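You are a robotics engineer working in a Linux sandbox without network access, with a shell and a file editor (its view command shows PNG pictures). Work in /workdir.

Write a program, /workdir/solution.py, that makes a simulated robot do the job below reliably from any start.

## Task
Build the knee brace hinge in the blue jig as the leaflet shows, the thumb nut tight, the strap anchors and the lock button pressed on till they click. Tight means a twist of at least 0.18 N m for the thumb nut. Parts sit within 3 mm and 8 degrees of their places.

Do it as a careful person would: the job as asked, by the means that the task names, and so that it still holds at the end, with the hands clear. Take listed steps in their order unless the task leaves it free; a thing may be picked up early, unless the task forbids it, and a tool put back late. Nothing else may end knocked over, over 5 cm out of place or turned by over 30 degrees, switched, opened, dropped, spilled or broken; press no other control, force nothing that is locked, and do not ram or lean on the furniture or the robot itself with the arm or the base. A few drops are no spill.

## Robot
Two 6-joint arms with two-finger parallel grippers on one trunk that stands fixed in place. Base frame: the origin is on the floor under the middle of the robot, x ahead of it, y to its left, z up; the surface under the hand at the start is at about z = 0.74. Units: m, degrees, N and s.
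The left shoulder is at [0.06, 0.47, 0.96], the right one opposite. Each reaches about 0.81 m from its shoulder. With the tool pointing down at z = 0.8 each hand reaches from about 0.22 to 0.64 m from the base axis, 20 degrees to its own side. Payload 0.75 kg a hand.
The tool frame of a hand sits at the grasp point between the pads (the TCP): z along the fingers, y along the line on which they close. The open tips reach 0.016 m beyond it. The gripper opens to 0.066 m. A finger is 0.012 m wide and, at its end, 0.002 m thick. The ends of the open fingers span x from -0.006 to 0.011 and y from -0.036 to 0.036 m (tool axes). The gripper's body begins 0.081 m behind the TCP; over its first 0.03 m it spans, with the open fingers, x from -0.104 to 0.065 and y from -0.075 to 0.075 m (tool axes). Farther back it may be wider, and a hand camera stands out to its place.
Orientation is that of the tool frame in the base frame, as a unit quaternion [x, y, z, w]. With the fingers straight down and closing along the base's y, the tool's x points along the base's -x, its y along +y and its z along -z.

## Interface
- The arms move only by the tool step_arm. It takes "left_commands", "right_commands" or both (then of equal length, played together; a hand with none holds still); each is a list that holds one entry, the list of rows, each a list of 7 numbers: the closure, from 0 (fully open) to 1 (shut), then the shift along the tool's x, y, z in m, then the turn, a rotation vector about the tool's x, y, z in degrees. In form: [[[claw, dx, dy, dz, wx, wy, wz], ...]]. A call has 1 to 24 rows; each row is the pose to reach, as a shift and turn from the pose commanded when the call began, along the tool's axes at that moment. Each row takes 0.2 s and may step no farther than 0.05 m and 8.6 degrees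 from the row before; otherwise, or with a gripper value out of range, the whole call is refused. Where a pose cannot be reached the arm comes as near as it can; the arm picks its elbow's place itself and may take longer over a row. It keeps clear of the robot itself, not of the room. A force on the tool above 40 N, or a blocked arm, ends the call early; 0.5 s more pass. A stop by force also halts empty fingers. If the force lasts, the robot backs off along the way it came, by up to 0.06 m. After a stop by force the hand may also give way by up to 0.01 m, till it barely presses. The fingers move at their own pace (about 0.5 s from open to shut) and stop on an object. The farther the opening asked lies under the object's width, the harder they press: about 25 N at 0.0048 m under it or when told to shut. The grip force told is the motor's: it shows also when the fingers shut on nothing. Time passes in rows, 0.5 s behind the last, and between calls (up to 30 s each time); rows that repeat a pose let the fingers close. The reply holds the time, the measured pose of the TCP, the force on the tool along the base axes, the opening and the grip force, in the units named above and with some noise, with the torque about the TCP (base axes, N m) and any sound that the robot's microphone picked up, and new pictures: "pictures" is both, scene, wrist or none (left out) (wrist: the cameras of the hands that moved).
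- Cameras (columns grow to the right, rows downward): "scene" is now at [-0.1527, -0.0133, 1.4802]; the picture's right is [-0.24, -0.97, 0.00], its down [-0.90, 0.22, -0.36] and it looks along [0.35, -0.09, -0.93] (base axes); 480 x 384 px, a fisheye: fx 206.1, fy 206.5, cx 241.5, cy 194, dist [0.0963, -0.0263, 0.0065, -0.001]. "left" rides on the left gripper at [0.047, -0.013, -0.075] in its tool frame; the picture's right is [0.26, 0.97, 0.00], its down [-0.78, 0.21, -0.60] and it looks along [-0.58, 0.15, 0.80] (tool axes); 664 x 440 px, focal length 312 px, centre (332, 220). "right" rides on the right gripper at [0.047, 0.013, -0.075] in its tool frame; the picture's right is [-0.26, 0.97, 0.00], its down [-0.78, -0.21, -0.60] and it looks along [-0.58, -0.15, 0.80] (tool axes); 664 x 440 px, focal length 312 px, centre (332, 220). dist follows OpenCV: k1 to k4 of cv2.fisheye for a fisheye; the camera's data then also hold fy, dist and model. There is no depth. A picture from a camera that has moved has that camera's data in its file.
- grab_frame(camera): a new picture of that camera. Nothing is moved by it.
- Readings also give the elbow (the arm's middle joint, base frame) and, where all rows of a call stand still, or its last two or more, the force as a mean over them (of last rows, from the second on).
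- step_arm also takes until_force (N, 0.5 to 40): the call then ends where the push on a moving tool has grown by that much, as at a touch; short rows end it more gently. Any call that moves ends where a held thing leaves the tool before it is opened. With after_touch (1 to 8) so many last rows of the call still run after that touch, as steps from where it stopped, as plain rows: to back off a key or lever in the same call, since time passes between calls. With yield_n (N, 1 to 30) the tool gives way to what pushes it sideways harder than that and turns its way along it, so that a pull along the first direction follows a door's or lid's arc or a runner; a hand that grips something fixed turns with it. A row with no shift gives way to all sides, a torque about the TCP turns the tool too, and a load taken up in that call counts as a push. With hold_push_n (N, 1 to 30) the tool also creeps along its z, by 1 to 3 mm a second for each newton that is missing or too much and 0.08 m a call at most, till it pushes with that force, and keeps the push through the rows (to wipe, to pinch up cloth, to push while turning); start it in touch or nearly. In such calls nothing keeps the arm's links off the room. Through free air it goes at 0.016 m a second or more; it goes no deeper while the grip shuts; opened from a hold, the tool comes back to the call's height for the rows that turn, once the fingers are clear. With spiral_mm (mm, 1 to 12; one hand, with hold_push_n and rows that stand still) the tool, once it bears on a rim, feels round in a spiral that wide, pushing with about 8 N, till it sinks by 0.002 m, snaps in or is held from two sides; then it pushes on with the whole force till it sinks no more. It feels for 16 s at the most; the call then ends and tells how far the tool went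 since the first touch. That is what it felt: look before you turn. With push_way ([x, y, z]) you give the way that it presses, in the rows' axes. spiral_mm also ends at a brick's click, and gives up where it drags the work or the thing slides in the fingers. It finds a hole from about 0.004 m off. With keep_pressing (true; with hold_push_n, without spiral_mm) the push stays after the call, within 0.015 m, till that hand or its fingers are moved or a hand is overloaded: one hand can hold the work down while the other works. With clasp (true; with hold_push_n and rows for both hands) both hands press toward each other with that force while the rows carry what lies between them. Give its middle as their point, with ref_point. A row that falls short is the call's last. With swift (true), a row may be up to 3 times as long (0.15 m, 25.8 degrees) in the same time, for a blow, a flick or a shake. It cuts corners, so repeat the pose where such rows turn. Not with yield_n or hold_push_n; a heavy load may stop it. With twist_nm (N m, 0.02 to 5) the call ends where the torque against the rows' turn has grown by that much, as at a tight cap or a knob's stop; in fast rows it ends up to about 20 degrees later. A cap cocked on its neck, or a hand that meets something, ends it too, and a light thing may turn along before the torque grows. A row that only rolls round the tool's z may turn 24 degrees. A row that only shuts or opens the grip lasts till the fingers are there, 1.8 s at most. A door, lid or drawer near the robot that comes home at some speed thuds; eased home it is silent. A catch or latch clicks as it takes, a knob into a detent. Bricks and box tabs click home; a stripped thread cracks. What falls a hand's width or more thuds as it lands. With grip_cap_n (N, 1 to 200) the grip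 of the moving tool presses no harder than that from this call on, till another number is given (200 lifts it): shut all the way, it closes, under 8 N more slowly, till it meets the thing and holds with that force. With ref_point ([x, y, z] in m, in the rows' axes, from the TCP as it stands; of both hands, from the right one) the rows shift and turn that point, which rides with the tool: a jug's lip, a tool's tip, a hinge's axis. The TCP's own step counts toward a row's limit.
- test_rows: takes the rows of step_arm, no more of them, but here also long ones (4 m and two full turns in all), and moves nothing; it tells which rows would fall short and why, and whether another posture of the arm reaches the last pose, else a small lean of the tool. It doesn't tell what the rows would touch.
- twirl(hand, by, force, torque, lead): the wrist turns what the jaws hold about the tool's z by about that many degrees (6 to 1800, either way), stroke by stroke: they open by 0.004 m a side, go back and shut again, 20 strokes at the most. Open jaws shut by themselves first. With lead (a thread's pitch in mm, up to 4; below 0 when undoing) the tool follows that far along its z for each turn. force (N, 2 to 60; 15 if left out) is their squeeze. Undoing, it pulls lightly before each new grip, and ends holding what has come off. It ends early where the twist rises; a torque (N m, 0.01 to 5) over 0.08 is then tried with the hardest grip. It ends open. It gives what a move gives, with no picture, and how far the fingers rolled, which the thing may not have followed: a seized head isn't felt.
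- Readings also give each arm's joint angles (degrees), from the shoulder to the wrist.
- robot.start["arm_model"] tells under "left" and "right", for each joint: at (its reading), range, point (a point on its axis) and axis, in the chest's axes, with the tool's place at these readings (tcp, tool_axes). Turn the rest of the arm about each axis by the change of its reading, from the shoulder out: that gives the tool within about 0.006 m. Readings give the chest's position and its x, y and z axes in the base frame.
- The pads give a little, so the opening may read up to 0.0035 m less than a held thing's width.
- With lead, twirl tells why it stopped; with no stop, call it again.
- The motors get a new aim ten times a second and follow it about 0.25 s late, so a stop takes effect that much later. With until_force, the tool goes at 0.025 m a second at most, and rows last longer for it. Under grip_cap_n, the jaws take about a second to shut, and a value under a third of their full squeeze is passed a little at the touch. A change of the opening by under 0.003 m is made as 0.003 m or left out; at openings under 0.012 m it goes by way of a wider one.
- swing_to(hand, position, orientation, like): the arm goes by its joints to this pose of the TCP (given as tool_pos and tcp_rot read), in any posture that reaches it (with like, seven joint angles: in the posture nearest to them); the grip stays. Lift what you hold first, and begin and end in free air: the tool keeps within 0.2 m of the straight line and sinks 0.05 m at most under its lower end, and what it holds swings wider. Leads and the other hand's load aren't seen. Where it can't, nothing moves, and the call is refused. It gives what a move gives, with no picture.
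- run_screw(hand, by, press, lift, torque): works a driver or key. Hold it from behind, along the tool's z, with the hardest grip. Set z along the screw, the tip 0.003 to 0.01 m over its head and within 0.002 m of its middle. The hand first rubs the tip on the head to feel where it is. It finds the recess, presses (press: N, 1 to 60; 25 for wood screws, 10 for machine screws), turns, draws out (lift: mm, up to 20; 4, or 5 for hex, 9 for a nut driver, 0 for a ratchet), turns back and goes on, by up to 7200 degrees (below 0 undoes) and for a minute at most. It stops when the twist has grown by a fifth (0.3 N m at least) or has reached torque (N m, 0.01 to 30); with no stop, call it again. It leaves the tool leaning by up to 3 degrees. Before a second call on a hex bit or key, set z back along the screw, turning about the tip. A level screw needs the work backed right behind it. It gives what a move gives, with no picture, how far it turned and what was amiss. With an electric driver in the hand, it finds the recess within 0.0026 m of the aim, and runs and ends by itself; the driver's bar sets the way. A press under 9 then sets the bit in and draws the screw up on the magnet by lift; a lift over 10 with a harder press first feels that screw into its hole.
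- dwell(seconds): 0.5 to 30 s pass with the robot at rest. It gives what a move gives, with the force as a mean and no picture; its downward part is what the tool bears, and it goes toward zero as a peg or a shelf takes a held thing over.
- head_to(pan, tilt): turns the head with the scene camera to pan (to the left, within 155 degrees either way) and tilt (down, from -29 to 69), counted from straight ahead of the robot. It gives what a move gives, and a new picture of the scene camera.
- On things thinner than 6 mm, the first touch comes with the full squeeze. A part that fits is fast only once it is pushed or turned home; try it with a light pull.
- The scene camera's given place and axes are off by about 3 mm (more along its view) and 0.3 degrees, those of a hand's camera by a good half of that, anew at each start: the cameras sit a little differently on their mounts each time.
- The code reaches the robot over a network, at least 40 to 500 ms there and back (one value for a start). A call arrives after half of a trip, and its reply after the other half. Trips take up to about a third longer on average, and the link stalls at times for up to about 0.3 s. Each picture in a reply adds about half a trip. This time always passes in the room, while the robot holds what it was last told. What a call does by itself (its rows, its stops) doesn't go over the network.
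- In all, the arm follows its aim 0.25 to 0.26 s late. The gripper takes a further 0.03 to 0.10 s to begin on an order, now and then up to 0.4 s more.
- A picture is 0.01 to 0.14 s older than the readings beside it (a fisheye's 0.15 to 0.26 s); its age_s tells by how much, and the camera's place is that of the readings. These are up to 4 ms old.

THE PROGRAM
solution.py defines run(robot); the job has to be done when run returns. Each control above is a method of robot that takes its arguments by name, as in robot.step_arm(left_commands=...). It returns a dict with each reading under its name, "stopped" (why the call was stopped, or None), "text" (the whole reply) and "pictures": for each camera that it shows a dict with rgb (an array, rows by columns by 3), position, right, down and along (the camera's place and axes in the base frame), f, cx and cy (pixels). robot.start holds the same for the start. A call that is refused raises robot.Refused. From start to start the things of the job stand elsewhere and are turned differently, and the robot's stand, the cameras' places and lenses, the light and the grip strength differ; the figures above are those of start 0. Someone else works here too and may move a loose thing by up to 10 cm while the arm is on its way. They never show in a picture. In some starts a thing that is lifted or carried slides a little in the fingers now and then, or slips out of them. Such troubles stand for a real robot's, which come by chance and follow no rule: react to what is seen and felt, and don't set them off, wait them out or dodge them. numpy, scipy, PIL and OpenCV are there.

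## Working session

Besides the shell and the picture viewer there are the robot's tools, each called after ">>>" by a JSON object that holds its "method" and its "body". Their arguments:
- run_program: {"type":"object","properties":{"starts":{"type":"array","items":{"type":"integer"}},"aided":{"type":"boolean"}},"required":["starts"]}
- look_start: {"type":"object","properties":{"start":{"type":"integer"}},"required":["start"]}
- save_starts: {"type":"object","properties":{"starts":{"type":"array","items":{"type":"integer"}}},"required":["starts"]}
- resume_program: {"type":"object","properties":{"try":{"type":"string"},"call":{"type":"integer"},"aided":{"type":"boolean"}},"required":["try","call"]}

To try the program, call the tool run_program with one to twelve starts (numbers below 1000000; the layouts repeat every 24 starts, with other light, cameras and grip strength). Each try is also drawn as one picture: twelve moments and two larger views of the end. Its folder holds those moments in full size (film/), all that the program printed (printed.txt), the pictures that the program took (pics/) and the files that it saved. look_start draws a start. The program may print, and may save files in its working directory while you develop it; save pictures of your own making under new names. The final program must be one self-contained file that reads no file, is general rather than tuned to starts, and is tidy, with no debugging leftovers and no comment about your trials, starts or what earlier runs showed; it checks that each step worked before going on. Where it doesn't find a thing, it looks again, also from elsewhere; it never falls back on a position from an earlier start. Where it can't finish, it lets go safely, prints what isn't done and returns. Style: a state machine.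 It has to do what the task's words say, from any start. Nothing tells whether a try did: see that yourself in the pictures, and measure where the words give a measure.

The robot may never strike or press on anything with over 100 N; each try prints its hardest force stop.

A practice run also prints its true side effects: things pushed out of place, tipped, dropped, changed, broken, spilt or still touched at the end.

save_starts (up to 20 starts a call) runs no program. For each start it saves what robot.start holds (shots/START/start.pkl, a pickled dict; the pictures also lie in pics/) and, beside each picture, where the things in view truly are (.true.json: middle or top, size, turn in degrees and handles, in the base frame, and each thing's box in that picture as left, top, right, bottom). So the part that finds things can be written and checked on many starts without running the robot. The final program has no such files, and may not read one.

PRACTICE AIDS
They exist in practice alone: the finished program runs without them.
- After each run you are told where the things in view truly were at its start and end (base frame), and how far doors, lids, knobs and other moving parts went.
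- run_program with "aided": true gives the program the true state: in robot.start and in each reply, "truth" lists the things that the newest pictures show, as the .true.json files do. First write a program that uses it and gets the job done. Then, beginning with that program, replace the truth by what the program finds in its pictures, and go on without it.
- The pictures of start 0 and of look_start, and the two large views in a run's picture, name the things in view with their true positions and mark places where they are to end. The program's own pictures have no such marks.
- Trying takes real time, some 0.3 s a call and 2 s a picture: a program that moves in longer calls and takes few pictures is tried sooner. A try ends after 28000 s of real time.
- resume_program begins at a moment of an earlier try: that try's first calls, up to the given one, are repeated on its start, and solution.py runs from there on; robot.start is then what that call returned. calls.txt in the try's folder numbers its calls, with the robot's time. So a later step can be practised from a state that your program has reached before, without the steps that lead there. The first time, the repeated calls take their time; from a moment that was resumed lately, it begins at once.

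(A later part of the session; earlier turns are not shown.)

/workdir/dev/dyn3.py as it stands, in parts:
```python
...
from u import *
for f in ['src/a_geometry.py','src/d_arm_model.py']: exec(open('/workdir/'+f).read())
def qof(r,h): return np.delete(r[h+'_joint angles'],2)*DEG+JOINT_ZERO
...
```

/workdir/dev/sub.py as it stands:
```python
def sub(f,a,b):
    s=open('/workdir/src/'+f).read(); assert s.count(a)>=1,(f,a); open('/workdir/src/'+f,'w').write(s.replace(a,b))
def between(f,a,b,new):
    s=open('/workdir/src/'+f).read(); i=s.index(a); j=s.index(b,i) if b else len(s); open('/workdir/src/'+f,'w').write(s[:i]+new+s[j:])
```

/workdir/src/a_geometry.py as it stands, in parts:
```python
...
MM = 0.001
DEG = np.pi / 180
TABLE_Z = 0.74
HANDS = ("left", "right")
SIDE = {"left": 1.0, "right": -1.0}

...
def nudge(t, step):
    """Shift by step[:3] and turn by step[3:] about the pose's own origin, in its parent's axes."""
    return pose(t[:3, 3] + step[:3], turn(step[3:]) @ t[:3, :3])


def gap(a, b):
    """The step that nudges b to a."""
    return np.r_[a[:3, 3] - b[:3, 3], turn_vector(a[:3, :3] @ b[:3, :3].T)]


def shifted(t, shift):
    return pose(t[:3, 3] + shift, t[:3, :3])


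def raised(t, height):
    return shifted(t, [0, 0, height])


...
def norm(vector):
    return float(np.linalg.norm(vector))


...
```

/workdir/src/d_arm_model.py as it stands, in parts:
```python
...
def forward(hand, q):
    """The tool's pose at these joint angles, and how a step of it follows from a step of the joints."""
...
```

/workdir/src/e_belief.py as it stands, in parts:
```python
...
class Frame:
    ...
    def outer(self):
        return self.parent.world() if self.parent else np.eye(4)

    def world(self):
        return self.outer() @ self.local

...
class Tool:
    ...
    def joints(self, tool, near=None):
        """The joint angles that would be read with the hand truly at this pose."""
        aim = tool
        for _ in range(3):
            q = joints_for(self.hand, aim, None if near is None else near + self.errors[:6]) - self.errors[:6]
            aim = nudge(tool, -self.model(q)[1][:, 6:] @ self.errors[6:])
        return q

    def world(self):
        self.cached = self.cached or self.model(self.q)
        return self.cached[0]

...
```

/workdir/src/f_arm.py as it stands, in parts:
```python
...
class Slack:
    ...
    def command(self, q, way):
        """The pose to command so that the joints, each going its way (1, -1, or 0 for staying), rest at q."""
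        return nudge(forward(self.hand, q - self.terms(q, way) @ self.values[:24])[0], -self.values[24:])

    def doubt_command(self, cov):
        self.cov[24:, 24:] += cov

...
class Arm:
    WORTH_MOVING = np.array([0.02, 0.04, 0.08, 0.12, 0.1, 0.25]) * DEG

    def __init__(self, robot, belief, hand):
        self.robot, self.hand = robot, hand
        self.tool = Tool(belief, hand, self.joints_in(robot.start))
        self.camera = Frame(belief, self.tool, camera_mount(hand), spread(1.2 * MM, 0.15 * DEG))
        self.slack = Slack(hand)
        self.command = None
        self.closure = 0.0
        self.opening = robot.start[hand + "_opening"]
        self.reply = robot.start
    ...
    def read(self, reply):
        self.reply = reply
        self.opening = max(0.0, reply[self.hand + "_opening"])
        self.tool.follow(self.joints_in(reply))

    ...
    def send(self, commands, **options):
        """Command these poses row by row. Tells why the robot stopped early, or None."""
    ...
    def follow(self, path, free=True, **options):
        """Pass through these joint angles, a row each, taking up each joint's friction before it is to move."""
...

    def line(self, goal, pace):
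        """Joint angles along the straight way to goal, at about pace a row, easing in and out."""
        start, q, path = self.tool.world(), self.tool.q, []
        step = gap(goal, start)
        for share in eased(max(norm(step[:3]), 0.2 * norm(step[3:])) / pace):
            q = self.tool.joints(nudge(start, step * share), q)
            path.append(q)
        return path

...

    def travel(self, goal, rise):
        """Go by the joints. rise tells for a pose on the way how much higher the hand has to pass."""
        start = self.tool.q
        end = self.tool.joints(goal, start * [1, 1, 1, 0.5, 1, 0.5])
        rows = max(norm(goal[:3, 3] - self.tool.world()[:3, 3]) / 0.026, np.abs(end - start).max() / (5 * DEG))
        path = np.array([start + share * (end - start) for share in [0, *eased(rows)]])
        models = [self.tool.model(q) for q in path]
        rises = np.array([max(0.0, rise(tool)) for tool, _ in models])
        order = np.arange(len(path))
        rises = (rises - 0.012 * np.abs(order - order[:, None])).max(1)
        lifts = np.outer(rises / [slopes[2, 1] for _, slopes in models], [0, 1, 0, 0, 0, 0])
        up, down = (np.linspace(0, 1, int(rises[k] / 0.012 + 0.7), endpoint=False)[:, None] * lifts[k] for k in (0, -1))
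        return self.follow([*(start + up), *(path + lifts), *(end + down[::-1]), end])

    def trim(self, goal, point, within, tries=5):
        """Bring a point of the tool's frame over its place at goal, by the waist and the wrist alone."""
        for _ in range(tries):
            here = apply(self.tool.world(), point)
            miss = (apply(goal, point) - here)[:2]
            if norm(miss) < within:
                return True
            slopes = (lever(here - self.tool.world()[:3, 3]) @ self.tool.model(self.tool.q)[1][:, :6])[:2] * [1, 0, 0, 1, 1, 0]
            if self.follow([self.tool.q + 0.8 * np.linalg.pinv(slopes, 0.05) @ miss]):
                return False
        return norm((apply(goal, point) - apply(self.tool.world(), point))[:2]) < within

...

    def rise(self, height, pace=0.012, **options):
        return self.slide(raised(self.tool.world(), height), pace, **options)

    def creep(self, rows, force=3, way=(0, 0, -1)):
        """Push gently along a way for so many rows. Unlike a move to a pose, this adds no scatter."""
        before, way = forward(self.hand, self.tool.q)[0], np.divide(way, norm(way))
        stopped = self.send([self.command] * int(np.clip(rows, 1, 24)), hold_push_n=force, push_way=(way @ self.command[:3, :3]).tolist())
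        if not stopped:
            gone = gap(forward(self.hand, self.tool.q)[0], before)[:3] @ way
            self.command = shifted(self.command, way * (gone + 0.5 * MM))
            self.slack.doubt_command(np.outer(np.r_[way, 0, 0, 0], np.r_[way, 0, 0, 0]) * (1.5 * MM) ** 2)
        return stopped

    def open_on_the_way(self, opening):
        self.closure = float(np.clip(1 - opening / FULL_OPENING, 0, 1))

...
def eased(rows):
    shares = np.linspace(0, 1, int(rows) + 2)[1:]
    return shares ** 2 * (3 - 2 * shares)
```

```bash
cd /workdir && cat src/d_arm_model.py src/e_belief.py src/g_scene.py
```

```text
# ---------------------------------------------------------------- the arms' geometry

UPPER_ARM, FOREARM, HAND, FULL_OPENING = 0.3059, 0.3, 0.2, 0.066
JOINT_LOW = np.array([-170, -85, 19, -170, -98, -170])
JOINT_HIGH = np.array([170, 81, 160, 170, 120, 170])
JOINT_ZERO = np.array([0, 11.31, -11.31, 0, 0, 0]) * DEG


def shoulder(hand):
    return np.array([0.06, 0.47 * SIDE[hand], 0.96])


def camera_mount(hand):
    side = SIDE[hand]
    right, along = np.array([0.2563 * side, 0.9666, 0]), np.array([-0.5769, 0.1523 * side, 0.8025])
    axes = Rotation.from_matrix(np.c_[right, np.cross(along, right), along]).as_matrix()
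    return pose([0.0471, -0.0125 * side, -0.0753], axes)


def forward(hand, q):
    """The tool's pose at these joint angles, and how a step of it follows from a step of the joints."""
    side = SIDE[hand]
    axes = ([0, 0, -side], [0, 1, 0], [0, 1, 0], [0, 0, -side], [0, 1, 0], [0, 0, -side])
    links = (0, UPPER_ARM, FOREARM, 0, 0, HAND)
    rotation, point, joints = np.eye(3), shoulder(hand), []
    for axis, angle, link in zip(axes, q, links):
        joints.append((point, rotation @ axis))
        rotation = rotation @ turn(np.multiply(axis, angle))
        point = point + rotation[:, 2] * link
    points, ways = np.array(joints).transpose(1, 0, 2)
    return pose(point, rotation), np.c_[np.cross(ways, point - points), ways].T


def joints_for(hand, tool, near=None):
    """Elbow-up joint angles for a tool pose; of the two wrist postures, the one that is nearer to near."""
    side = SIDE[hand]
    wrist = tool[:3, 3] - HAND * tool[:3, 2] - shoulder(hand)
    length = min(norm(wrist), UPPER_ARM + FOREARM - 1e-6)
    heading = np.arctan2(wrist[1], wrist[0])
    elbow = np.arccos(np.clip((length ** 2 - UPPER_ARM ** 2 - FOREARM ** 2) / (2 * UPPER_ARM * FOREARM), -1, 1))
    lift = np.arctan2(norm(wrist[:2]), wrist[2]) - np.arctan2(FOREARM * np.sin(elbow), UPPER_ARM + FOREARM * np.cos(elbow))
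    rest = (rot_z(heading) @ rot_y(lift + elbow)).T @ tool[:3, :3]
    roll, bend, spin = np.arctan2(rest[1, 2], rest[0, 2]), np.arccos(np.clip(rest[2, 2], -1, 1)), np.arctan2(rest[2, 1], -rest[2, 0])
    options = [np.array([-side * heading, lift, elbow, wrap(-side * (roll + flip)), bend * sign, wrap(-side * (spin + flip))])
               for flip, sign in ((0, 1), (np.pi, -1))]
    if near is None:
        return min(options, key=lambda q: abs(q[3]))
    return min(options, key=lambda q: np.abs(q - near)[3:].sum())


def weight_torques(hand, q):
    """About what the arm's own weight asks of each joint."""
    tool, slopes = forward(hand, q)
    torques = slopes.T @ lever(-0.11 * tool[:3, 2]).T @ [0, 0, -9.0, 0, 0, 0]
    return torques + np.array([0, 3.8 * np.sin(q[1]), 0, 0, 0, 0]) + np.array([0, 1.4, 1.4, 0, 0, 0]) * np.sin(q[1] + q[2])


def leaning(heading, tilt):
    """The tool's orientation with the fingers leaning toward heading by tilt, and closing level."""
    return rot_z(heading) @ rot_y(-tilt) @ np.diag([-1.0, 1.0, -1.0])


def heading_to(hand, point):
    return np.arctan2(point[1] - shoulder(hand)[1], point[0] - shoulder(hand)[0])


def stretch(hand, tool):
    """How far the wrist would be from the shoulder."""
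    return norm(tool[:3, 3] - HAND * tool[:3, 2] - shoulder(hand))


# ---------------------------------------------------------------- where everything is believed to be

class Belief:
    """One Kalman filter over the arms' reading errors, the cameras' mounts and the poses of all things."""

    def __init__(self):
        self.cov = np.zeros((0, 0))
        self.members = []

    def enrol(self, member, cov):
        first = len(self.cov)
        self.cov = np.pad(self.cov, (0, len(cov)))
        self.cov[first:, first:] = cov
        self.members.append(member)
        return slice(first, len(self.cov))

    def restart(self, rows, cov):
        self.cov[rows] = 0
        self.cov[:, rows] = 0
        self.cov[rows, rows] = cov

    def relation(self, frame, thing):
        """The thing's pose in a frame, and how a step of that follows from the unknowns."""
        outer, inner = frame.world(), thing.world()
        slopes = thing.slopes(inner[:3, 3]) - frame.slopes(inner[:3, 3])
        return inverse(outer) @ inner, both_halves(outer[:3, :3].T) @ slopes

    def expect(self, frame, thing):
        place, slopes = self.relation(frame, thing)
        return place, slopes @ self.cov @ slopes.T

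    def surprise(self, camera, thing, fit):
        """Squared distance, in standard deviations, of a fit from what was expected."""
        place, cov = self.expect(camera, thing)
        pull = fit.pull + fit.weight @ gap(fit.place, place)
        step = cov @ np.linalg.solve(np.eye(6) + fit.weight @ cov, pull)
        return step @ np.linalg.solve(cov, step)

    def absorb(self, camera, thing, fit):
        total = np.zeros(len(self.cov))
        for _ in range(2):
            place, slopes = self.relation(camera, thing)
            gain = self.cov @ slopes.T @ np.linalg.inv(np.eye(6) + fit.weight @ slopes @ self.cov @ slopes.T)
            step = gain @ (fit.pull + fit.weight @ (gap(fit.place, place) + slopes @ total)) - total
            for member in self.members:
                member.correct(step[member.rows])
            total += step
        self.cov = self.cov - gain @ fit.weight @ slopes @ self.cov
        self.cov = (self.cov + self.cov.T) / 2


class Frame:
    """A pose that rides with a parent, or stands in the base frame."""

    def __init__(self, belief, parent, local, cov):
        self.belief, self.parent, self.local = belief, parent, local
        self.rows = belief.enrol(self, cov)

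    def outer(self):
        return self.parent.world() if self.parent else np.eye(4)

    def world(self):
        return self.outer() @ self.local

    def slopes(self, point):
        result = self.parent.slopes(point) if self.parent else np.zeros((6, len(self.belief.cov)))
        result[:, self.rows] = lever(point - self.world()[:3, 3]) @ both_halves(self.outer()[:3, :3])
        return result

    def correct(self, step):
        self.local = nudge(self.local, step)

    def loosen(self, cov):
        self.belief.cov[self.rows, self.rows] += cov


class Thing(Frame):
    """play is the covariance of how it may have moved unseen."""

    def __init__(self, belief, name, parent, local, cov, play):
        super().__init__(belief, parent, local, cov)
        self.name, self.kind, self.play = name, KINDS[name], play
        self.lost = False

    def put(self, parent, local, cov, play):
        self.parent, self.local, self.play, self.lost = parent, local, play, False
        self.belief.restart(self.rows, cov)

    def hand_over(self, parent, play):
        """From now on it rides with another parent."""
        self.local, slopes = self.belief.relation(parent, self)
        self.parent, self.play = parent, play
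        self.belief.cov[self.rows] = slopes @ self.belief.cov
        self.belief.cov[:, self.rows] = self.belief.cov @ slopes.T


class Tool:
    """The true pose of a hand, from the joint angles that go with its reading.

    The errors are: each joint's zero, the give of four joints under the arm's weight, the place of the arm's base,
    that of the hand on the wrist, and a rest that is forgotten as the hand moves on.
    """

    REST = spread(0.5 * MM, 0.14 * DEG)

    def __init__(self, belief, hand, q):
        self.belief, self.hand, self.q = belief, hand, q
        sizes = np.r_[np.array([0.7, 1.0, 1.5, 2.5, 2.0, 2.0]) * DEG, np.array([0.05, 0.1, 0.5, 0.5]) * DEG,
                      [1 * MM] * 3, [0.15 * DEG] * 3, [1 * MM] * 3, [0.4 * DEG] * 3, np.sqrt(np.diag(self.REST))]
        self.errors = np.zeros(len(sizes))
        self.rows = belief.enrol(self, np.diag(sizes ** 2))
        self.cached = None

    def model(self, q):
        """The true pose at these joint angles, and how a step of it follows from the errors."""
        tool, joints = forward(self.hand, q + self.errors[:6])
        load = (weight_torques(self.hand, q) - [0, 8.5, 3.8, 0, 0, 0])[1:5]
        slopes = np.c_[joints, joints[:, 1:5] * load, lever(tool[:3, 3] - shoulder(self.hand)), both_halves(tool[:3, :3]), np.eye(6)]
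        return nudge(tool, slopes[:, 6:] @ self.errors[6:]), slopes

    def joints(self, tool, near=None):
        """The joint angles that would be read with the hand truly at this pose."""
        aim = tool
        for _ in range(3):
            q = joints_for(self.hand, aim, None if near is None else near + self.errors[:6]) - self.errors[:6]
            aim = nudge(tool, -self.model(q)[1][:, 6:] @ self.errors[6:])
        return q

    def world(self):
        self.cached = self.cached or self.model(self.q)
        return self.cached[0]

    def slopes(self, point):
        result = np.zeros((6, len(self.belief.cov)))
        result[:, self.rows] = lever(point - self.world()[:3, 3]) @ self.cached[1]
        return result

    def correct(self, step):
        self.errors = self.errors + step
        self.cached = None

    def follow(self, q):
        moved = gap(forward(self.hand, q)[0], forward(self.hand, self.q)[0])
        self.q, self.cached = q, None
        self.forget(np.exp(-norm(moved[:3]) / 0.06 - norm(moved[3:]) / 0.5 - 0.01))

    def forget(self, keep):
        rest = slice(self.rows.stop - 6, self.rows.stop)
        self.errors[-6:] *= keep
        self.belief.cov[rest] *= keep
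        self.belief.cov[:, rest] *= keep
        self.belief.cov[rest, rest] += (1 - keep ** 2) * self.REST
        self.cached = None


# ---------------------------------------------------------------- keeping track of the table by sight

def level(shift, yaw):
    """Covariance for a thing that lies flat."""
    return spread(shift, 0.05 * DEG, yaw, 0.15 * MM)


LOOSE = level(4 * MM, 8 * DEG)
PATTERNS = {name: Pattern(kind.solids) for name, kind in KINDS.items() if kind.grips}


class Scene:
    def __init__(self, robot):
        self.belief = Belief()
        self.arms = {hand: Arm(robot, self.belief, hand) for hand in HANDS}
        self.things = []
        self.jig = self.tray = None

    def add(self, name, parent, local, cov, play):
        self.things.append(Thing(self.belief, name, parent, local, cov, play))
        return self.things[-1]

    def calibrate(self, arm, shot):
        """Find how the camera sits on its mount from the outline of the fingers."""
        solids = [Solid(apply(place, solid.corners) / MM, solid.colour, solid.seen) for finger, place in arm.fingers() for solid in finger]
        wall = [([prism("table", oblong(3000, 3000), 500, 510, seen=False)], np.eye(4))]
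        place, cov = self.belief.expect(arm.camera, arm.tool)
        fit = fit_thing(shot, solids, place, 2 * cov, wall)
        if fit.support > 0.35:
            self.belief.absorb(arm.camera, arm.tool, fit)
        return fit.support > 0.35

    def fit(self, arm, shot, solids, start, prior, thing=None, steady=False):
        """Fit solids in a shot amid all else. With steady, what stands on the table moves along with them."""
        view = inverse(arm.camera.world())
        hands = [(solids, view @ other.tool.world() @ place) for other in self.arms.values()
                 for solids, place in other.fingers() + [(PALM, np.eye(4))] * (other is not arm)]
        rest = [other for other in self.things if other is not thing and not other.lost]
        hands += [(other.kind.solids, view @ other.world()) for other in rest if isinstance(other.parent, Tool)]
        standing = [(other.kind.solids, view @ other.world()) for other in rest if not isinstance(other.parent, Tool)]
        standing.append((TABLE, view @ pose([0.69, 0, TABLE_Z])))
        if not steady:
            return fit_thing(shot, solids, start, prior, hands + standing)
        back = inverse(view @ thing.world())
        return fit_thing(shot, solids, start, prior, hands, [(other, back @ place) for other, place in standing])

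    def see_fixture(self, arm, shot, fixture):
        """Take the camera's pose from the jig or the tray."""
        place, cov = self.belief.expect(arm.camera, fixture)
        corners = apply(place, fixture.kind.solids[0].corners)
        if (shot.inside(shot.project(corners)) & (corners[:, 2] > 0.02)).sum() < 4:
            return False
        turning = both_halves(np.eye(3)) @ lever(place[:3, 3])
        prior = 2 * cov + turning @ spread(0.7 * MM, 0.3 * DEG) @ turning.T
        fits = [self.fit(arm, shot, fixture.kind.solids, place, prior, fixture, True)]
        draws = np.random.default_rng(0).multivariate_normal(np.zeros(6), cov + turning @ spread(1 * MM, 0.5 * DEG) @ turning.T, 6)
        for draw in draws:
            if fits[-1].support > 0.6 or not fits[0].count or fits[0].support > 0.45 and np.trace(cov[3:, 3:]) < DEG ** 2:
                break
            fits.append(self.fit(arm, shot, fixture.kind.solids, nudge(place, draw), prior + cov, fixture, True))
        fit = max(fits, key=lambda f: f.support)
        LOG(f"  {arm.hand} {fixture.name} {fit.support:.2f} n{fit.count:.0f} tries {len(fits)}", shot, arm, fixture, fit)
        if fit.support < 0.42 or fit.count < 25:
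            return False
        if self.belief.surprise(arm.camera, fixture, fit) > 25:
            arm.tool.forget(0.0)
        self.belief.absorb(arm.camera, fixture, fit)
        return True

    def see(self, arm, shot, thing, least=0.5):
        """Update a part's pose. Tells whether it is about where it was believed to be."""
        place, cov = self.belief.expect(arm.camera, thing)
        axes = both_halves(arm.camera.world()[:3, :3].T @ thing.outer()[:3, :3])
        play = axes @ thing.play @ axes.T
        fit = self.fit(arm, shot, thing.kind.solids, place, 2 * cov + 0.02 * play, thing)
        if fit.support < 0.75:
            wide = self.fit(arm, shot, thing.kind.solids, place, 2 * cov + play, thing)
            fit = wide if wide.count > 1.1 * fit.count and wide.support > fit.support else fit
        if thing.name == "hub" and thing.parent is None:
            fit = self.best_turn(arm, shot, thing.kind, fit, 2 * cov + play, thing)
        LOG(f"  {arm.hand} {thing.name} {fit.support:.2f} n{fit.count:.0f}", shot, arm, thing, fit)
        if fit.support < least or fit.count < 8:
            return False
        if self.belief.surprise(arm.camera, thing, fit) > 20:
            thing.loosen(thing.play + np.diag([0, 0, 0, 0, 0, yaw_of(inverse(place) @ fit.place) ** 2]))
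        self.belief.absorb(arm.camera, thing, fit)
        return True

    def best_turn(self, arm, shot, kind, fit, prior, thing=None):
        """A thing that is nearly round may fit better when turned."""
        turned = [self.fit(arm, shot, kind.solids, fit.place @ pose(rotation=rot_z(angle * DEG)), prior, thing) for angle in range(18, 360, 18)]
        best = max(turned, key=lambda other: other.support)
        return best if best.support > fit.support + 0.02 else fit

    def photograph(self, arm):
        shot = arm.shot()
        shot.anchored = any([self.see_fixture(arm, shot, fixture) for fixture in (self.jig, self.tray)])
        return shot

    def look(self, arm, *things):
        shot = self.photograph(arm)
        return [self.see(arm, shot, thing) for thing in things]

    def hidden(self, arm, shot):
        """For every second pixel, whether the camera's own fingers are in the way."""
        mask = np.zeros(shot.image[::2, ::2].shape[:2], np.uint8)
        fingers = [(solids, inverse(arm.camera.local) @ place) for solids, place in arm.fingers()]
        for piece in Sketch(shot, fingers).pieces:
            fill_hull(mask, piece[3] / 2, 1)
        return grown(mask, 3) > 0

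    def discover(self, arm, shot, names):
        """Parts of these names that stand in plain view where nothing is known to be, as (name, fit), best first."""
        camera, hidden = arm.camera.world(), self.hidden(arm, shot)
        view = inverse(camera)
        places = grid((0.3, 0.9), (-0.64, 0.64), 0.004, TABLE_Z)
        seen = apply(view, places)
        places = places[shot.inside(shot.project(seen)) & (seen[:, 2] > 0.03) & (np.linalg.norm(seen, axis=1) < 0.5)]
        relief = Relief(self.standing())
        places = places[relief.heights(places, 5) < TABLE_Z + MM]
        prior = both_halves(view[:3, :3]) @ spread(5 * MM, 0.7 * DEG, 8 * DEG, 1.5 * MM) @ both_halves(camera[:3, :3])
        found = []
        for name in names:
            kind = KINDS[name]
            for score, place in spot(shot, camera, hidden, PATTERNS[name], places, np.arange(0, kind.period or 1, 12) * DEG):
                fit = self.fit(arm, shot, kind.solids, view @ place, prior)
                if name == "hub" and fit.support > 0.5:
                    fit = self.best_turn(arm, shot, kind, fit, prior)
                outline = shot.project(apply(fit.place, np.vstack([solid.corners for solid in kind.solids])))
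                cells = np.clip(outline / 2, 0, np.array(hidden.shape[::-1]) - 1).astype(int)
                plain = np.mean(shot.inside(outline) & ~hidden[cells[:, 1], cells[:, 0]])
                LOG(f"  ? {name} {place[:2, 3].round(3)} score {score:.2f} support {fit.support:.2f} n{fit.count:.0f} plain {plain:.2f}")
                if fit.support > 0.6 and plain > 0.8:
                    found.append((fit.support + 0.3 * score, name, fit))
        return [(name, fit) for _, name, fit in sorted(found, key=lambda entry: -entry[0])]

    def take_stock(self, arm, shot, wanted):
        """Add to the known things those of the wanted names (a list, with repeats) that this shot shows."""
        wanted = list(wanted)
        for name, fit in self.discover(arm, shot, set(wanted)):
            place = arm.camera.world() @ fit.place
            if name in wanted and Relief(self.standing()).heights(place[None, :3, 3], 8)[0] < TABLE_Z + MM:
                wanted.remove(name)
                thing = self.add(name, None, pose([*place[:2, 3], TABLE_Z], rot_z(yaw_of(place))), level(0.02, 10 * DEG), LOOSE)
                self.belief.absorb(arm.camera, thing, fit)
                LOG(f"  + {name} {thing.world()[:2, 3].round(3)} {yaw_of(thing.world()) / DEG:.0f}", shot, arm, thing, fit)

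    def standing(self, *but):
        return [thing for thing in self.things if not (thing.lost or thing in but or isinstance(thing.parent, Tool))]


def grid(xs, ys, step, z):
    return np.array([(x, y, z) for x in np.arange(*xs, step) for y in np.arange(*ys, step)])
```

```bash
cd /workdir && cat dev/z_dev.py dev/build.py dev/rp.py dev/sub.py dev/lib.py dev/ov.py dev/zoom.py dev/joints.py; ls runs/017_start3 runs/017_start3/snap | head -100
```

```text
# ======== DEV ONLY
import pickle, io, os, time, traceback
DEV = dict(calls=[], n=0, shot=None, im=None, t=0.0, cpu=time.process_time(), out=None)
np.set_printoptions(suppress=True, linewidth=200)

def say(text):
    if DEV['out'] is None: DEV['out'] = open('log.txt', 'w')
    DEV['out'].write(f"[{DEV['n']:3d} {DEV['t']:6.1f}] {text}\n"); DEV['out'].flush()

class Recorder:
    def __init__(s, robot): s.robot = robot; s.start = robot.start; s.Refused = robot.Refused
    def __getattr__(s, name):
        def call(**kw):
            reply = getattr(s.robot, name)(**kw); DEV['n'] += 1; DEV['t'] = reply.get('t', DEV['t'])
            slim = dict(reply); slim['pictures'] = {c: {k: v for k, v in p.items() if k != 'rgb'} for c, p in reply.get('pictures', {}).items()}
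            DEV['calls'].append((DEV['n'], name, kw, slim))
            extra = [l for l in reply['text'].split('\n') if l and not l.startswith(('t:', 'left', 'right', 'chest', 'head pan', 'truth')) and name != 'grab_frame']
            if extra or reply.get('stopped'): say(f"    ! {name} {reply.get('stopped')} {extra}"[:400])
            return reply
        return call

class Pk(pickle.Pickler):
    def persistent_id(s, o):
        if isinstance(o, Recorder): return 'robot'
        if isinstance(o, type) and globals().get(o.__name__) is o: return 'class:' + o.__name__
        if type(o).__name__ == 'Kind': return 'kind:' + [n for n, k in KINDS.items() if k is o][0]
    def reducer_override(s, o):
        if not isinstance(o, type) and globals().get(type(o).__name__) is type(o) and not isinstance(o, tuple):
            return object.__new__(type(o)).__reduce_ex__(1)[:2] + (o.__dict__,)
        if isinstance(o, tuple) and hasattr(o, '_fields'): return type(o), tuple(o)
        return NotImplemented

def load_snapshot(path, robot):
    class Up(pickle.Unpickler):
        def persistent_load(s, i):
            return robot if i == 'robot' else KINDS[i[5:]] if i.startswith('kind:') else globals()[i[6:]]
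    return Up(open(path, 'rb')).load()

def flush_overlay():
    if DEV['im'] is not None: cv2.imwrite(f"ov/{DEV['imn']:03d}.jpg", DEV['im'][::-1, ::-1], [1, 88]); DEV['im'] = None

def LOG(text, shot=None, arm=None, thing=None, fit=None, job=None, state=None, goal=None, point=None):
    if job is not None:
        flush_overlay(); os.makedirs('snap', exist_ok=True)
        with open(f"snap/{DEV['n']:03d}_{state.__name__}.pkl", 'wb') as f: Pk(f).dump((job, state.__name__, DEV['n']))
        pickle.dump(DEV['calls'], open('calls.pkl', 'wb'))
        say(f"== {state.__name__} step {len(job.placed)} cpu {time.process_time() - DEV['cpu']:.0f}")
        if len(job.placed) >= DEV.get('stop', 99): raise StopIteration
        return
    if goal is not None:
        p = GRIP_POINT if point is None else point; T = arm.tool.world(); way = -goal[:2, 0] / norm(goal[:2, 0]); R = np.array([[*way, 0], [-way[1], way[0], 0], [0, 0, 1]])
        text = f"  {text}: miss {(R @ (apply(T, p) - apply(goal, p)) / MM).round(1)} {(R @ gap(T, goal)[3:] / DEG).round(1)} F {(R @ arm.reply[arm.hand + '_force']).round(0)} open {arm.opening / MM:.1f}"
    if shot is not None:
        os.makedirs('ov', exist_ok=True)
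        if shot is not DEV['shot']:
            flush_overlay(); DEV.update(shot=shot, imn=DEV['n'], im=np.clip(shot.image[..., ::-1] * 215, 0, 255).astype(np.uint8).copy())
        if DEV['im'] is not None:
            th = [(thing.kind.solids, fit.place)] + [(s, inverse(arm.camera.local) @ p) for s, p in arm.fingers()] + [([prism('table', oblong(3000, 3000), 900, 910, False)], np.eye(4))]
            e = Sketch(shot, th).edges(5); col = (0, 200, 0) if thing.name in ('jig', 'tray') else (0, 0, 255)
            for p in shot.project(apply(fit.place, e.point)): cv2.circle(DEV['im'], tuple(np.rint(p * 16).astype(int).tolist()), 8, col, -1, cv2.LINE_AA, 4)
        place, cov = thing.belief.expect(arm.camera, thing); Rw = arm.camera.world()[:3, :3]
        text += f" d {(both_halves(Rw) @ gap(fit.place, place) / ([MM] * 3 + [DEG] * 3)).round(1)} s {thing.belief.surprise(arm.camera, thing, fit):.0f}"
    say(text)

def run(robot):
    robot = Recorder(robot); DEV.update(CONFIG)
    try:
        if DEV.get('snap'):
            job, state, DEV['n'] = load_snapshot(DEV['snap'], robot); state = getattr(job, DEV.get('state', state))
        else:
            job = Job(robot); state = job.start
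        job.run(state)
    except StopIteration: pass
    except Exception:
        say(traceback.format_exc()); print(traceback.format_exc()[-600:])
    flush_overlay(); pickle.dump(DEV['calls'], open('calls.pkl', 'wb'))
    print('placed', len(job.placed), 't', DEV['t'], 'calls', DEV['n'], 'cpu', round(time.process_time() - DEV['cpu']))
"""build.py [final | key=value ...]"""
import sys,glob,re
src=''.join(open(f).read() for f in sorted(glob.glob('/workdir/src/[a-y]_*.py')))
if sys.argv[1:]==['final']:
    src=re.sub(r'(?m)^\s*LOG\(.*\n','',src); assert 'LOG' not in src
else:
    cfg={k:(int(v) if v.lstrip('-').isdigit() else v) for k,v in (a.split('=') for a in sys.argv[1:])}
    src+=open('/workdir/dev/z_dev.py').read()+f'\nCONFIG = {cfg!r}\n'
    if 'extra' in cfg: src+=open(cfg['extra']).read()
compile(src,'solution.py','exec'); open('/workdir/solution.py','w').write(src); print(len(src.splitlines()),'lines')
"""offline replay helpers"""
exec(open('/workdir/dev/lib.py').read())
exec(open('/workdir/dev/z_dev.py').read().replace("def run(robot)","def dev_run(robot)"))
def rundir(r): return glob.glob(f'/workdir/runs/{r}*')[0]
def calls_of(r):
    d=rundir(r); C=pickle.load(open(d+'/calls.pkl','rb')); pics=[f for f in sorted(glob.glob(d+'/pics/*.png'),key=lambda f:int(os.path.basename(f).split('_')[0])) if not os.path.basename(f).startswith('000')]
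    need=[p for n,name,kw,rep in C for p in rep['pictures'].values()]
    for p,f in zip(need,pics[len(pics)-len(need):] if C[0][0]>1 else pics): p['file']=f
    return C
def withrgb(rep):
    rep=dict(rep); rep['pictures']={c:dict(p,rgb=cv2.imread(p['file'])[...,::-1].copy()) for c,p in rep['pictures'].items()}; return rep
class Replay:
    class Refused(Exception): pass
    def __init__(s,r,after=0):
        s.C=[c for c in calls_of(r) if c[0]>after]; s.start=None
    def __getattr__(s,name):
        def call(**kw):
            while s.C:
                n,nm,k,rep=s.C.pop(0)
                if nm==name and k.keys()==kw.keys() and k.get('camera')==kw.get('camera'): DEV['n']=n-1; return withrgb(rep)
            raise StopIteration
        return call
def snaps(r): return sorted(glob.glob(rundir(r)+'/snap/*.pkl'),key=os.path.getmtime)
def replay(r,snap,stop=99,out='/tmp/rp'):
    """snap: file name prefix such as 003_survey"""
    os.makedirs(out,exist_ok=True); f=[f for f in snaps(r) if os.path.basename(f).startswith(snap)][0]; os.chdir(out)
    rob=Recorder(Replay(r,int(os.path.basename(f).split('_')[0]))); job,state,DEV['n']=load_snapshot(f,rob); DEV.update(stop=stop,out=None,calls=[])
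    try: job.run(getattr(job,state))
    except StopIteration: pass
    flush_overlay(); return job
if __name__=='__main__':
    os.system('rm -rf /tmp/rp'); replay(sys.argv[1],sys.argv[2],int(sys.argv[3]) if len(sys.argv)>3 else 99); print(open('/tmp/rp/log.txt').read())
def sub(f,a,b):
    s=open('/workdir/src/'+f).read(); assert s.count(a)>=1,(f,a); open('/workdir/src/'+f,'w').write(s.replace(a,b))
def between(f,a,b,new):
    s=open('/workdir/src/'+f).read(); i=s.index(a); j=s.index(b,i) if b else len(s); open('/workdir/src/'+f,'w').write(s[:i]+new+s[j:])
import sys,glob,os,time; sys.path.insert(0,'/workdir/dev')
from u import *
from mont import mont
VERB=[0]; IMS=[]
def overlay(shot,sc,arm,thing,fit,scale=1):
    im=cv2.resize(np.clip(shot.image[...,::-1]*215,0,255).astype(np.uint8),None,fx=scale,fy=scale,interpolation=cv2.INTER_CUBIC)
    th=[(thing.kind.solids,fit.place)]+[(s,inverse(arm.camera.local)@p) for s,p in arm.fingers()]+[([prism('table',oblong(3000,3000),900,910,False)],np.eye(4))]
    e=Sketch(shot,th).edges(3)
    for p in shot.project(apply(fit.place,e.point)): cv2.circle(im,tuple(np.rint(((p+.5)*scale-.5)*16).astype(int)),10,(0,0,255),-1,cv2.LINE_AA,4)
    return im
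def LOG(text,shot=None,arm=None,thing=None,fit=None):
    if VERB[0]: print(text)
    if VERB[0]>1 and shot is not None: IMS.append(overlay(shot,None,arm,thing,fit))
for f in sorted(glob.glob('/workdir/src/[a-y]_*.py')): exec(compile(open(f).read(),f,'exec'))
class Fake:
    def __init__(s,start): s.start=start
def truth(s):
    out=[]
    for f in glob.glob(f'/workdir/shots/{s}/pics/*.true.json'):
        for t in json.load(open(f))['things']:
            if not any(t['name']==o['name'] and norm(np.subtract(t['centre'],o['centre']))<.005 for o in out): out.append(t)
    return out
"""ov.py run cols scale n1 n2 ... -> /tmp/a.png"""
import sys,glob; sys.path.insert(0,'/workdir/dev')
from mont import mont
r=glob.glob(f'/workdir/runs/{sys.argv[1]}*')[0] if not sys.argv[1].startswith('/') else sys.argv[1]
import os
fs=[f'{r}/ov/{int(n):03d}.jpg' for n in sys.argv[4:]]
mont([f for f in fs if os.path.exists(f)],'/tmp/a.png',int(sys.argv[2]),False,float(sys.argv[3]))
"""zoom.py run cols scale x0 y0 x1 y1 n... (raw=1 env for plain pictures) -> /tmp/a.png"""
import sys,glob,cv2,numpy as np
r=glob.glob(f'/workdir/runs/{sys.argv[1]}*')[0] if not sys.argv[1].startswith('/') else sys.argv[1]
cols=int(sys.argv[2]); s=float(sys.argv[3]); x0,y0,x1,y1=map(int,sys.argv[4:8]); ims=[]
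for n in sys.argv[8:]:
    im=cv2.imread(f'{r}/ov/{int(n):03d}.jpg')
    if im is None: continue
    im=cv2.resize(im[y0:y1,x0:x1],None,fx=s,fy=s,interpolation=cv2.INTER_CUBIC); cv2.putText(im,n,(4,16),0,.6,(0,255,255),2); ims.append(im)
while len(ims)%cols: ims.append(ims[0]*0)
cv2.imwrite('/tmp/a.png',np.vstack([np.hstack(ims[i:i+cols]) for i in range(0,len(ims),cols)]))
exec(open('/workdir/dev/lib.py').read())
def track(r,hand):
    C=pickle.load(open(glob.glob(f'/workdir/runs/{r}*')[0]+'/calls.pkl','rb')); cmd=None; out=[]; qp=None
    for n,name,kw,rep in C:
        if name=='swing_to' and kw['hand']==hand: cmd=pose(kw['position'],Rotation.from_quat(kw['orientation']).as_matrix()); rows=[cmd]
        elif name=='step_arm' and hand+'_commands' in kw and cmd is not None:
            rows=[cmd@pose(t[1:4],turn(np.multiply(t[4:],DEG))) for t in kw[hand+'_commands'][0]]; cmd=rows[-1]
        else: continue
        T=pose(rep[hand+'_tool_pos'],Rotation.from_quat(rep[hand+'_tcp_rot']).as_matrix()); qr=np.delete(rep[hand+'_joint angles'],2)*DEG+JOINT_ZERO
        q=joints_for(hand,T,qr); out.append(dict(n=n,t=rep['t'],q=q,qr=qr,qp=qp if qp is not None else q,rows=np.array([joints_for(hand,c,q) for c in rows]),cmd=cmd,T=T,F=rep[hand+'_force'],stopped=rep['stopped'],kw=kw)); qp=q
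    return out
if __name__=='__main__':
    np.set_printoptions(precision=2,floatmode='fixed',sign=' ')
    for o in track(sys.argv[1],sys.argv[2]):
        if int(sys.argv[3])<=o['n']<=int(sys.argv[4]):
            print(f"{o['n']:3d} r{len(o['rows']):2d} q",(o['q']/DEG).round(0).astype(int),'dq',(o['q']-o['qp'])/DEG,'q-cmd',(o['q']-o['rows'][-1])/DEG)
runs/017_start3:
calls.pkl
calls.txt
film
film.png
log.txt
ov
pics
printed.txt
snap
solution.py

runs/017_start3/snap:
000_start.pkl
003_survey.pkl
011_choose.pkl
011_pick.pkl
019_place.pkl
031_release.pkl
035_choose.pkl
035_pick.pkl
042_place.pkl
054_release.pkl
058_choose.pkl
058_pick.pkl
065_place.pkl
086_release.pkl
090_choose.pkl
090_pick.pkl
097_place.pkl
107_release.pkl
111_choose.pkl
111_pick.pkl
122_place.pkl
139_release.pkl
143_choose.pkl
143_pick.pkl
160_place.pkl
192_release.pkl
196_choose.pkl
196_pick.pkl
205_place.pkl
221_release.pkl
225_choose.pkl
225_pick.pkl
233_place.pkl
253_release.pkl
257_choose.pkl
257_pick.pkl
272_place.pkl
309_release.pkl
313_choose.pkl
313_pick.pkl
330_place.pkl
441_release.pkl
445_choose.pkl
445_pick.pkl
458_place.pkl
529_release.pkl
533_choose.pkl
533_pick.pkl
545_place.pkl
578_release.pkl
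582_choose.pkl
582_pick.pkl
590_place.pkl
658_release.pkl
662_choose.pkl
662_pick.pkl
672_place.pkl
721_release.pkl
725_choose.pkl
```

View /workdir/runs/017_start3/film.png

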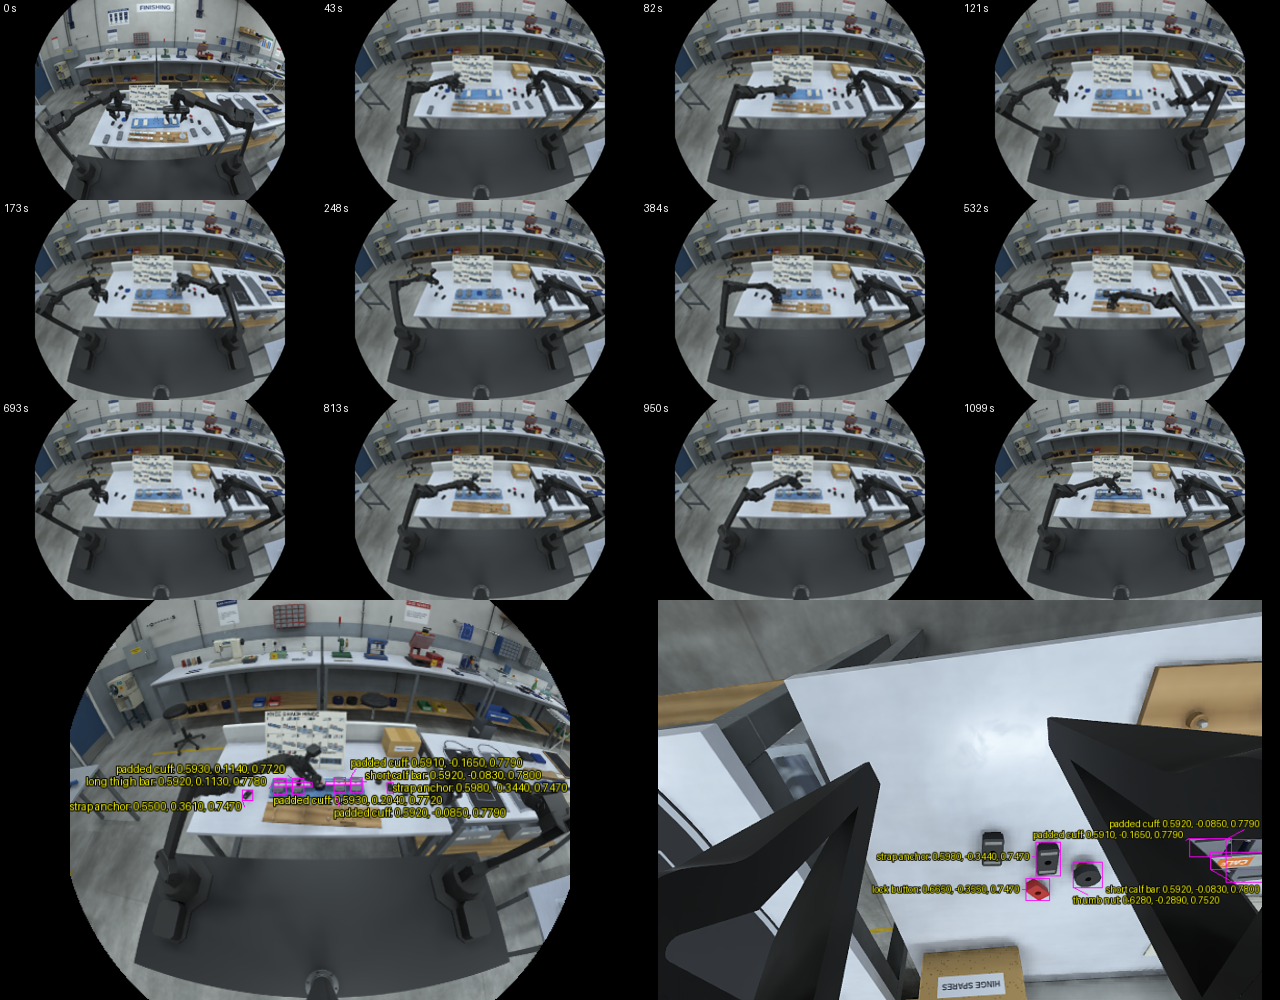

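```bash
cd /workdir && grep -v "  ? \| jig \| tray " runs/017_start3/log.txt | grep "plan\|placed\|opening" ; cat runs/017_start3/printed.txt; tail -5 runs/017_start3/calls.txt
```

```text
[ 11   23.2] plan cuff left cost 1.6 tilt 15 drop 0.0
[ 18   37.8]   opening 49.3 of 50
[ 35   61.9] placed cuff [True] [ 0.  -0.8  0.2 -0.1 -0.2 -0.1]
[ 35   61.9] plan cuff left cost 4.1 tilt 39 drop 0.0
[ 41   75.8]   opening 49.0 of 50
[ 58  100.9] placed cuff [True] [ 0.6 -0.4  0.3 -0.1 -0.1  0. ]
[ 58  100.9] plan cuff right cost 4.8 tilt 43 drop 0.0
[ 64  114.7]   opening 49.0 of 50
[ 90  154.6] placed cuff [True] [ 0.7  0.3  0.2  0.2 -0.4  0.8]
[ 90  154.6] plan cuff right cost 1.6 tilt 15 drop 0.0
[ 96  166.9]   opening 49.3 of 50
[111  188.8] placed cuff [True] [ 0.2 -0.5  0.1  0.  -0.3  0.1]
[111  188.8] plan pad left cost 9.6 tilt 43 drop 8.4
[121  208.2]   opening 51.7 of 58
[143  241.9] placed pad [True] [ 0.5  0.2  0.1 -0.   0.4 -0.2]
[143  241.9] plan hub left cost 3.9 tilt 39 drop 0.0
[159  271.0]   opening 6.8 of 8
[196  321.9] placed hub [True] [ 0.3  0.   0.   0.1 -0.  -0.6]
[196  321.9] plan washer left cost 6.0 tilt 39 drop 6.0
[204  337.5]   opening 23.1 of 26
[225  368.8] placed washer [True] [ 1.3 -1.   0.4  0.3  0.3  0.1]
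[225  368.8] plan thigh bar left cost 4.7 tilt 23 drop 0.0
[232  383.9]   opening 21.1 of 22
[257  418.1] placed thigh bar [True] [ 0.9 -0.4  0.2  0.1  0.1 -0.1]
[257  418.1] plan washer left cost 6.5 tilt 39 drop 6.4
[271  441.4]   opening 23.1 of 26
[313  499.1] placed washer [True] [-0.2  1.1 -0.2 -0.  -0.   0. ]
[313  499.1] plan calf bar right cost 7.5 tilt 39 drop 3.0
[329  530.7]   opening 21.1 of 22
[445  686.3] placed calf bar [True] [ 0.8  0.5  0.1  0.1  0.  -0.2]
[445  686.3] plan washer left cost 6.8 tilt 39 drop 5.9
[457  712.2]   opening 23.1 of 26
[533  813.0] placed washer [True] [-0.   0.   0.1 -0.  -0.1  0. ]
[533  813.0] plan plate right cost 4.1 tilt 47 drop 0.0
[544  838.1]   opening 56.4 of 58
[582  889.7] placed plate [True] [ 0.4 -0.2  0.2 -0.  -0.1 -0.2]
[582  889.7] plan green pin left cost 3.3 tilt 31 drop 1.7
[589  909.3]   opening 10.5 of 12
[662 1008.5] placed green pin [True] [-0.1 -0.7  0.1  0.1  0.   0. ]
[662 1008.5] plan red pin left cost 5.3 tilt 35 drop 5.0
[671 1024.7]   opening 10.5 of 12
[725 1098.0] placed red pin [True] [-0.9 -0.4 -0.2 -0.  -0.   0. ]
placed 14 t 1098.0 calls 725 cpu 33
721 1092.7 s step_arm
722 1093.9 s step_arm
723 1095.7 s step_arm
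724 1098.0 s step_arm
725 1098.3 s grab_frame
```

```bash
cd /workdir && cp -r src /tmp/src_017 && cat > /tmp/ed.py <<'EOF'
exec(open('/workdir/dev/sub.py').read())
between('f_arm.py','    def line(self, goal, pace):','    def travel(', '''    def line(self, *legs):
        """Joint angles along straight ways, each given as (goal, length of a row), easing in and out."""
        start, q, path = self.tool.world(), self.tool.q, []
        for goal, pace in legs:
            step = gap(goal, start)
            for share in eased(max(norm(step[:3]), 0.2 * norm(step[3:])) / pace):
                q = self.tool.joints(nudge(start, step * share), q)
                path.append(q)
            start = goal
        return path

    def slide(self, goal, pace=0.012, free=True, **options):
        return self.follow(self.line((goal, pace)), free, **options)

    def hop(self, goal, height=5 * MM, free=True):
        """Come down to goal from a little above it, so that all joints are on their way down."""
        return self.follow(self.line((raised(goal, height), 0.009), (goal, 0.003)), free)

''')
between('f_arm.py','    def trim(','    def rise(','')
between('f_arm.py','    def creep(','    def open_on_the_way','''    def push(self, force, way):
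        return dict(hold_push_n=force, push_way=(np.divide(way, norm(way)) @ self.command[:3, :3]).round(3).tolist())

    def creep(self, distance, force=3, way=DOWN):
        """Push along a way for about that far. Unlike a move to a pose, this adds no scatter."""
        rows = int(np.clip(distance / (3.2 * MM) + 0.85, 1, 24))
        before, way = forward(self.hand, self.tool.q)[0], np.divide(way, norm(way))
        stopped = self.send([self.command] * rows, **self.push(force, way))
        if not stopped:
            gone, free = gap(forward(self.hand, self.tool.q)[0], before)[:3] @ way, max(1.6, 3.2 * rows - 1.8) * MM
            self.command = shifted(self.command, way * min(free, gone + 3 * MM))
            doubt = np.r_[way, 0, 0, 0] * (0.3 * MM + 0.6 * np.clip(free - gone, 0, force * MM))
            self.slack.doubt_command(np.outer(doubt, doubt))
        return stopped

    def giving_way(self):
        """The way in which to push so that the soft joints press straight down."""
        slopes = forward(self.hand, self.tool.q)[1][:3]
        return slopes * self.SOFTNESS @ slopes.T @ DOWN

''')
sub('f_arm.py','''    WORTH_MOVING = np.array([0.02, 0.04, 0.08, 0.12, 0.1, 0.25]) * DEG
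''','''    WORTH_MOVING = np.array([0.02, 0.04, 0.08, 0.12, 0.1, 0.25]) * DEG
    SOFTNESS = np.array([0.3, 0.15, 0.15, 1.1, 0.4, 1.1])
''')
sub('a_geometry.py','TABLE_Z = 0.74\n','TABLE_Z = 0.74\nDOWN = np.array([0.0, 0.0, -1.0])\n')
EOF
python3 /tmp/ed.py; python3 - <<'EOF'
import pickle
C=pickle.load(open('/workdir/runs/017_start3/calls.pkl','rb'))
print(C[720][3]['text']); print(C[720][3].keys())
EOF
cat shots/3/pics/000_right.true.json | head -60; ls /workdir /tmp/*.png
```

```text
t: 1092.7
left_tool_pos: [0.5747, 0.0049, 0.8158]
left_tcp_rot: [0.372, 0.874, -0.147, 0.275]
left_force: [-0.7, 0.3, 1.1]
left_mean force: [0.33, -0.43, 0.83]
left_ft_torque: [0.05, 0.04, 0.04]
left_opening: 0.0105
left_gripper_force: 28.9
left_joint angles: [40.2, 59.7, 0.0, 46.4, 10.5, 38.6, -12.0]
left_elbow: [0.281, 0.283, 1.0601]
right_tool_pos: [0.3335, -0.4353, 0.9455]
right_tcp_rot: [-0.08, 0.996, 0.007, -0.027]
right_force: [0.2, -0.3, 0.5]
right_mean force: [-0.09, 0.0, -0.09]
right_ft_torque: [-0.02, 0.01, 0.04]
right_opening: 0.0636
right_gripper_force: 0.0
right_joint angles: [6.7, -9.1, 0.0, 122.7, 0.9, 69.4, -2.9]
right_elbow: [0.072, -0.4692, 1.266]
left joints allow a turn about the tool's z of: [160.0, -180.0]
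chest position: [-0.0001, -0.0, 0.96]
chest axes: [[1.0, 0.0, 0.0], [0.0, 1.0, 0.0], [0.0, 0.0, 1.0]]
head pan, tilt: [0.0, 50.1]
dict_keys(['stopped', 'text', 't', 'left_tool_pos', 'left_tcp_rot', 'left_force', 'left_mean force', 'left_ft_torque', 'left_opening', 'left_gripper_force', 'left_joint angles', 'left_elbow', 'right_tool_pos', 'right_tcp_rot', 'right_force', 'right_mean force', 'right_ft_torque', 'right_opening', 'right_gripper_force', 'right_joint angles', 'right_elbow', "left joints allow a turn about the tool's z of", 'chest position', 'chest axes', 'head pan, tilt', 'pictures'])
{"time_s": 0.0, "things": [{"name": "round knee pad", "centre": [0.646, 0.34, 0.745], "size": [0.058, 0.058, 0.01], "yaw": -89.0, "tilt": 0, "foot_top_z": [0.74, 0.75]}, {"name": "hinge hub", "centre": [0.699, 0.429, 0.763], "size": [0.058, 0.073, 0.046], "yaw": -84.0, "tilt": 0, "foot_top_z": [0.74, 0.786]}, {"name": "nylon washer", "centre": [0.454, -0.035, 0.759], "size": [0.026, 0.026, 0.003], "yaw": -94.0, "tilt": 0, "foot_top_z": [0.758, 0.761], "box": [405, 125, 428, 146]}, {"name": "long thigh bar", "centre": [0.467, 0.134, 0.764], "size": [0.236, 0.028, 0.013], "yaw": -94.0, "tilt": 0, "foot_top_z": [0.758, 0.771], "box": [460, 77, 664, 132]}, {"name": "nylon washer", "centre": [0.398, -0.031, 0.759], "size": [0.026, 0.026, 0.003], "yaw": -94.0, "tilt": 0, "foot_top_z": [0.758, 0.761], "box": [402, 74, 427, 100]}, {"name": "short calf bar", "centre": [0.413, 0.146, 0.76], "size": [0.214, 0.028, 0.004], "yaw": -94.0, "tilt": 0, "foot_top_z": [0.758, 0.762], "box": [480, 24, 664, 84]}, {"name": "nylon washer", "centre": [0.45, -0.095, 0.759], "size": [0.026, 0.026, 0.003], "yaw": -94.0, "tilt": 0, "foot_top_z": [0.758, 0.761], "box": [356, 135, 378, 156]}, {"name": "angle plate",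 "centre": [0.415, -0.212, 0.762], "size": [0.058, 0.073, 0.008], "yaw": -94.0, "tilt": 0, "foot_top_z": [0.758, 0.766], "box": [238, 115, 288, 175]}, {"name": "green stop pin", "centre": [0.393, -0.091, 0.765], "size": [0.012, 0.012, 0.035], "yaw": -94.0, "tilt": 0, "foot_top_z": [0.748, 0.783], "box": [355, 97, 366, 111]}, {"name": "red stop pin", "centre": [0.39, -0.133, 0.765], "size": [0.012, 0.012, 0.035], "yaw": -94.0, "tilt": 0, "foot_top_z": [0.748, 0.783], "box": [316, 105, 328, 119]}, {"name": "padded cuff", "centre": [0.441, 0.339, 0.753], "size": [0.05, 0.095, 0.026], "yaw": -90.0, "tilt": 0, "foot_top_z": [0.74, 0.766]}, {"name": "padded cuff", "centre": [0.4, 0.458, 0.753], "size": [0.05, 0.095, 0.026], "yaw": -93.0, "tilt": 0, "foot_top_z": [0.74, 0.766]}, {"name": "padded cuff", "centre": [0.452, -0.327, 0.753], "size": [0.05, 0.095, 0.026], "yaw": -83.0, "tilt": 0, "foot_top_z": [0.74, 0.766], "box": [165, 152, 219, 199]}, {"name": "padded cuff", "centre": [0.458, -0.455, 0.753], "size": [0.05, 0.095, 0.026], "yaw": -69.0, "tilt": 0, "foot_top_z": [0.74, 0.766], "box": [85, 182, 157, 232]}, {"name": "thumb nut", "centre": [0.628, -0.289, 0.752], "size": [0.036, 0.036, 0.024], "yaw": -53.0, "tilt": 0, "foot_top_z": [0.74, 0.764], "box": [263, 261, 286, 282]}, {"name": "lock button", "centre": [0.665, -0.355, 0.747], "size": [0.022, 0.034, 0.015], "yaw": -51.0, "tilt": 0, "foot_top_z": [0.74, 0.755], "box": [238, 280, 260, 298]}]}/tmp/a.png
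/tmp/b.png
/tmp/c.png
/tmp/d.png
/tmp/m1.png

/workdir:
dev
pics
runs
shots
solution.py
src
start0
```

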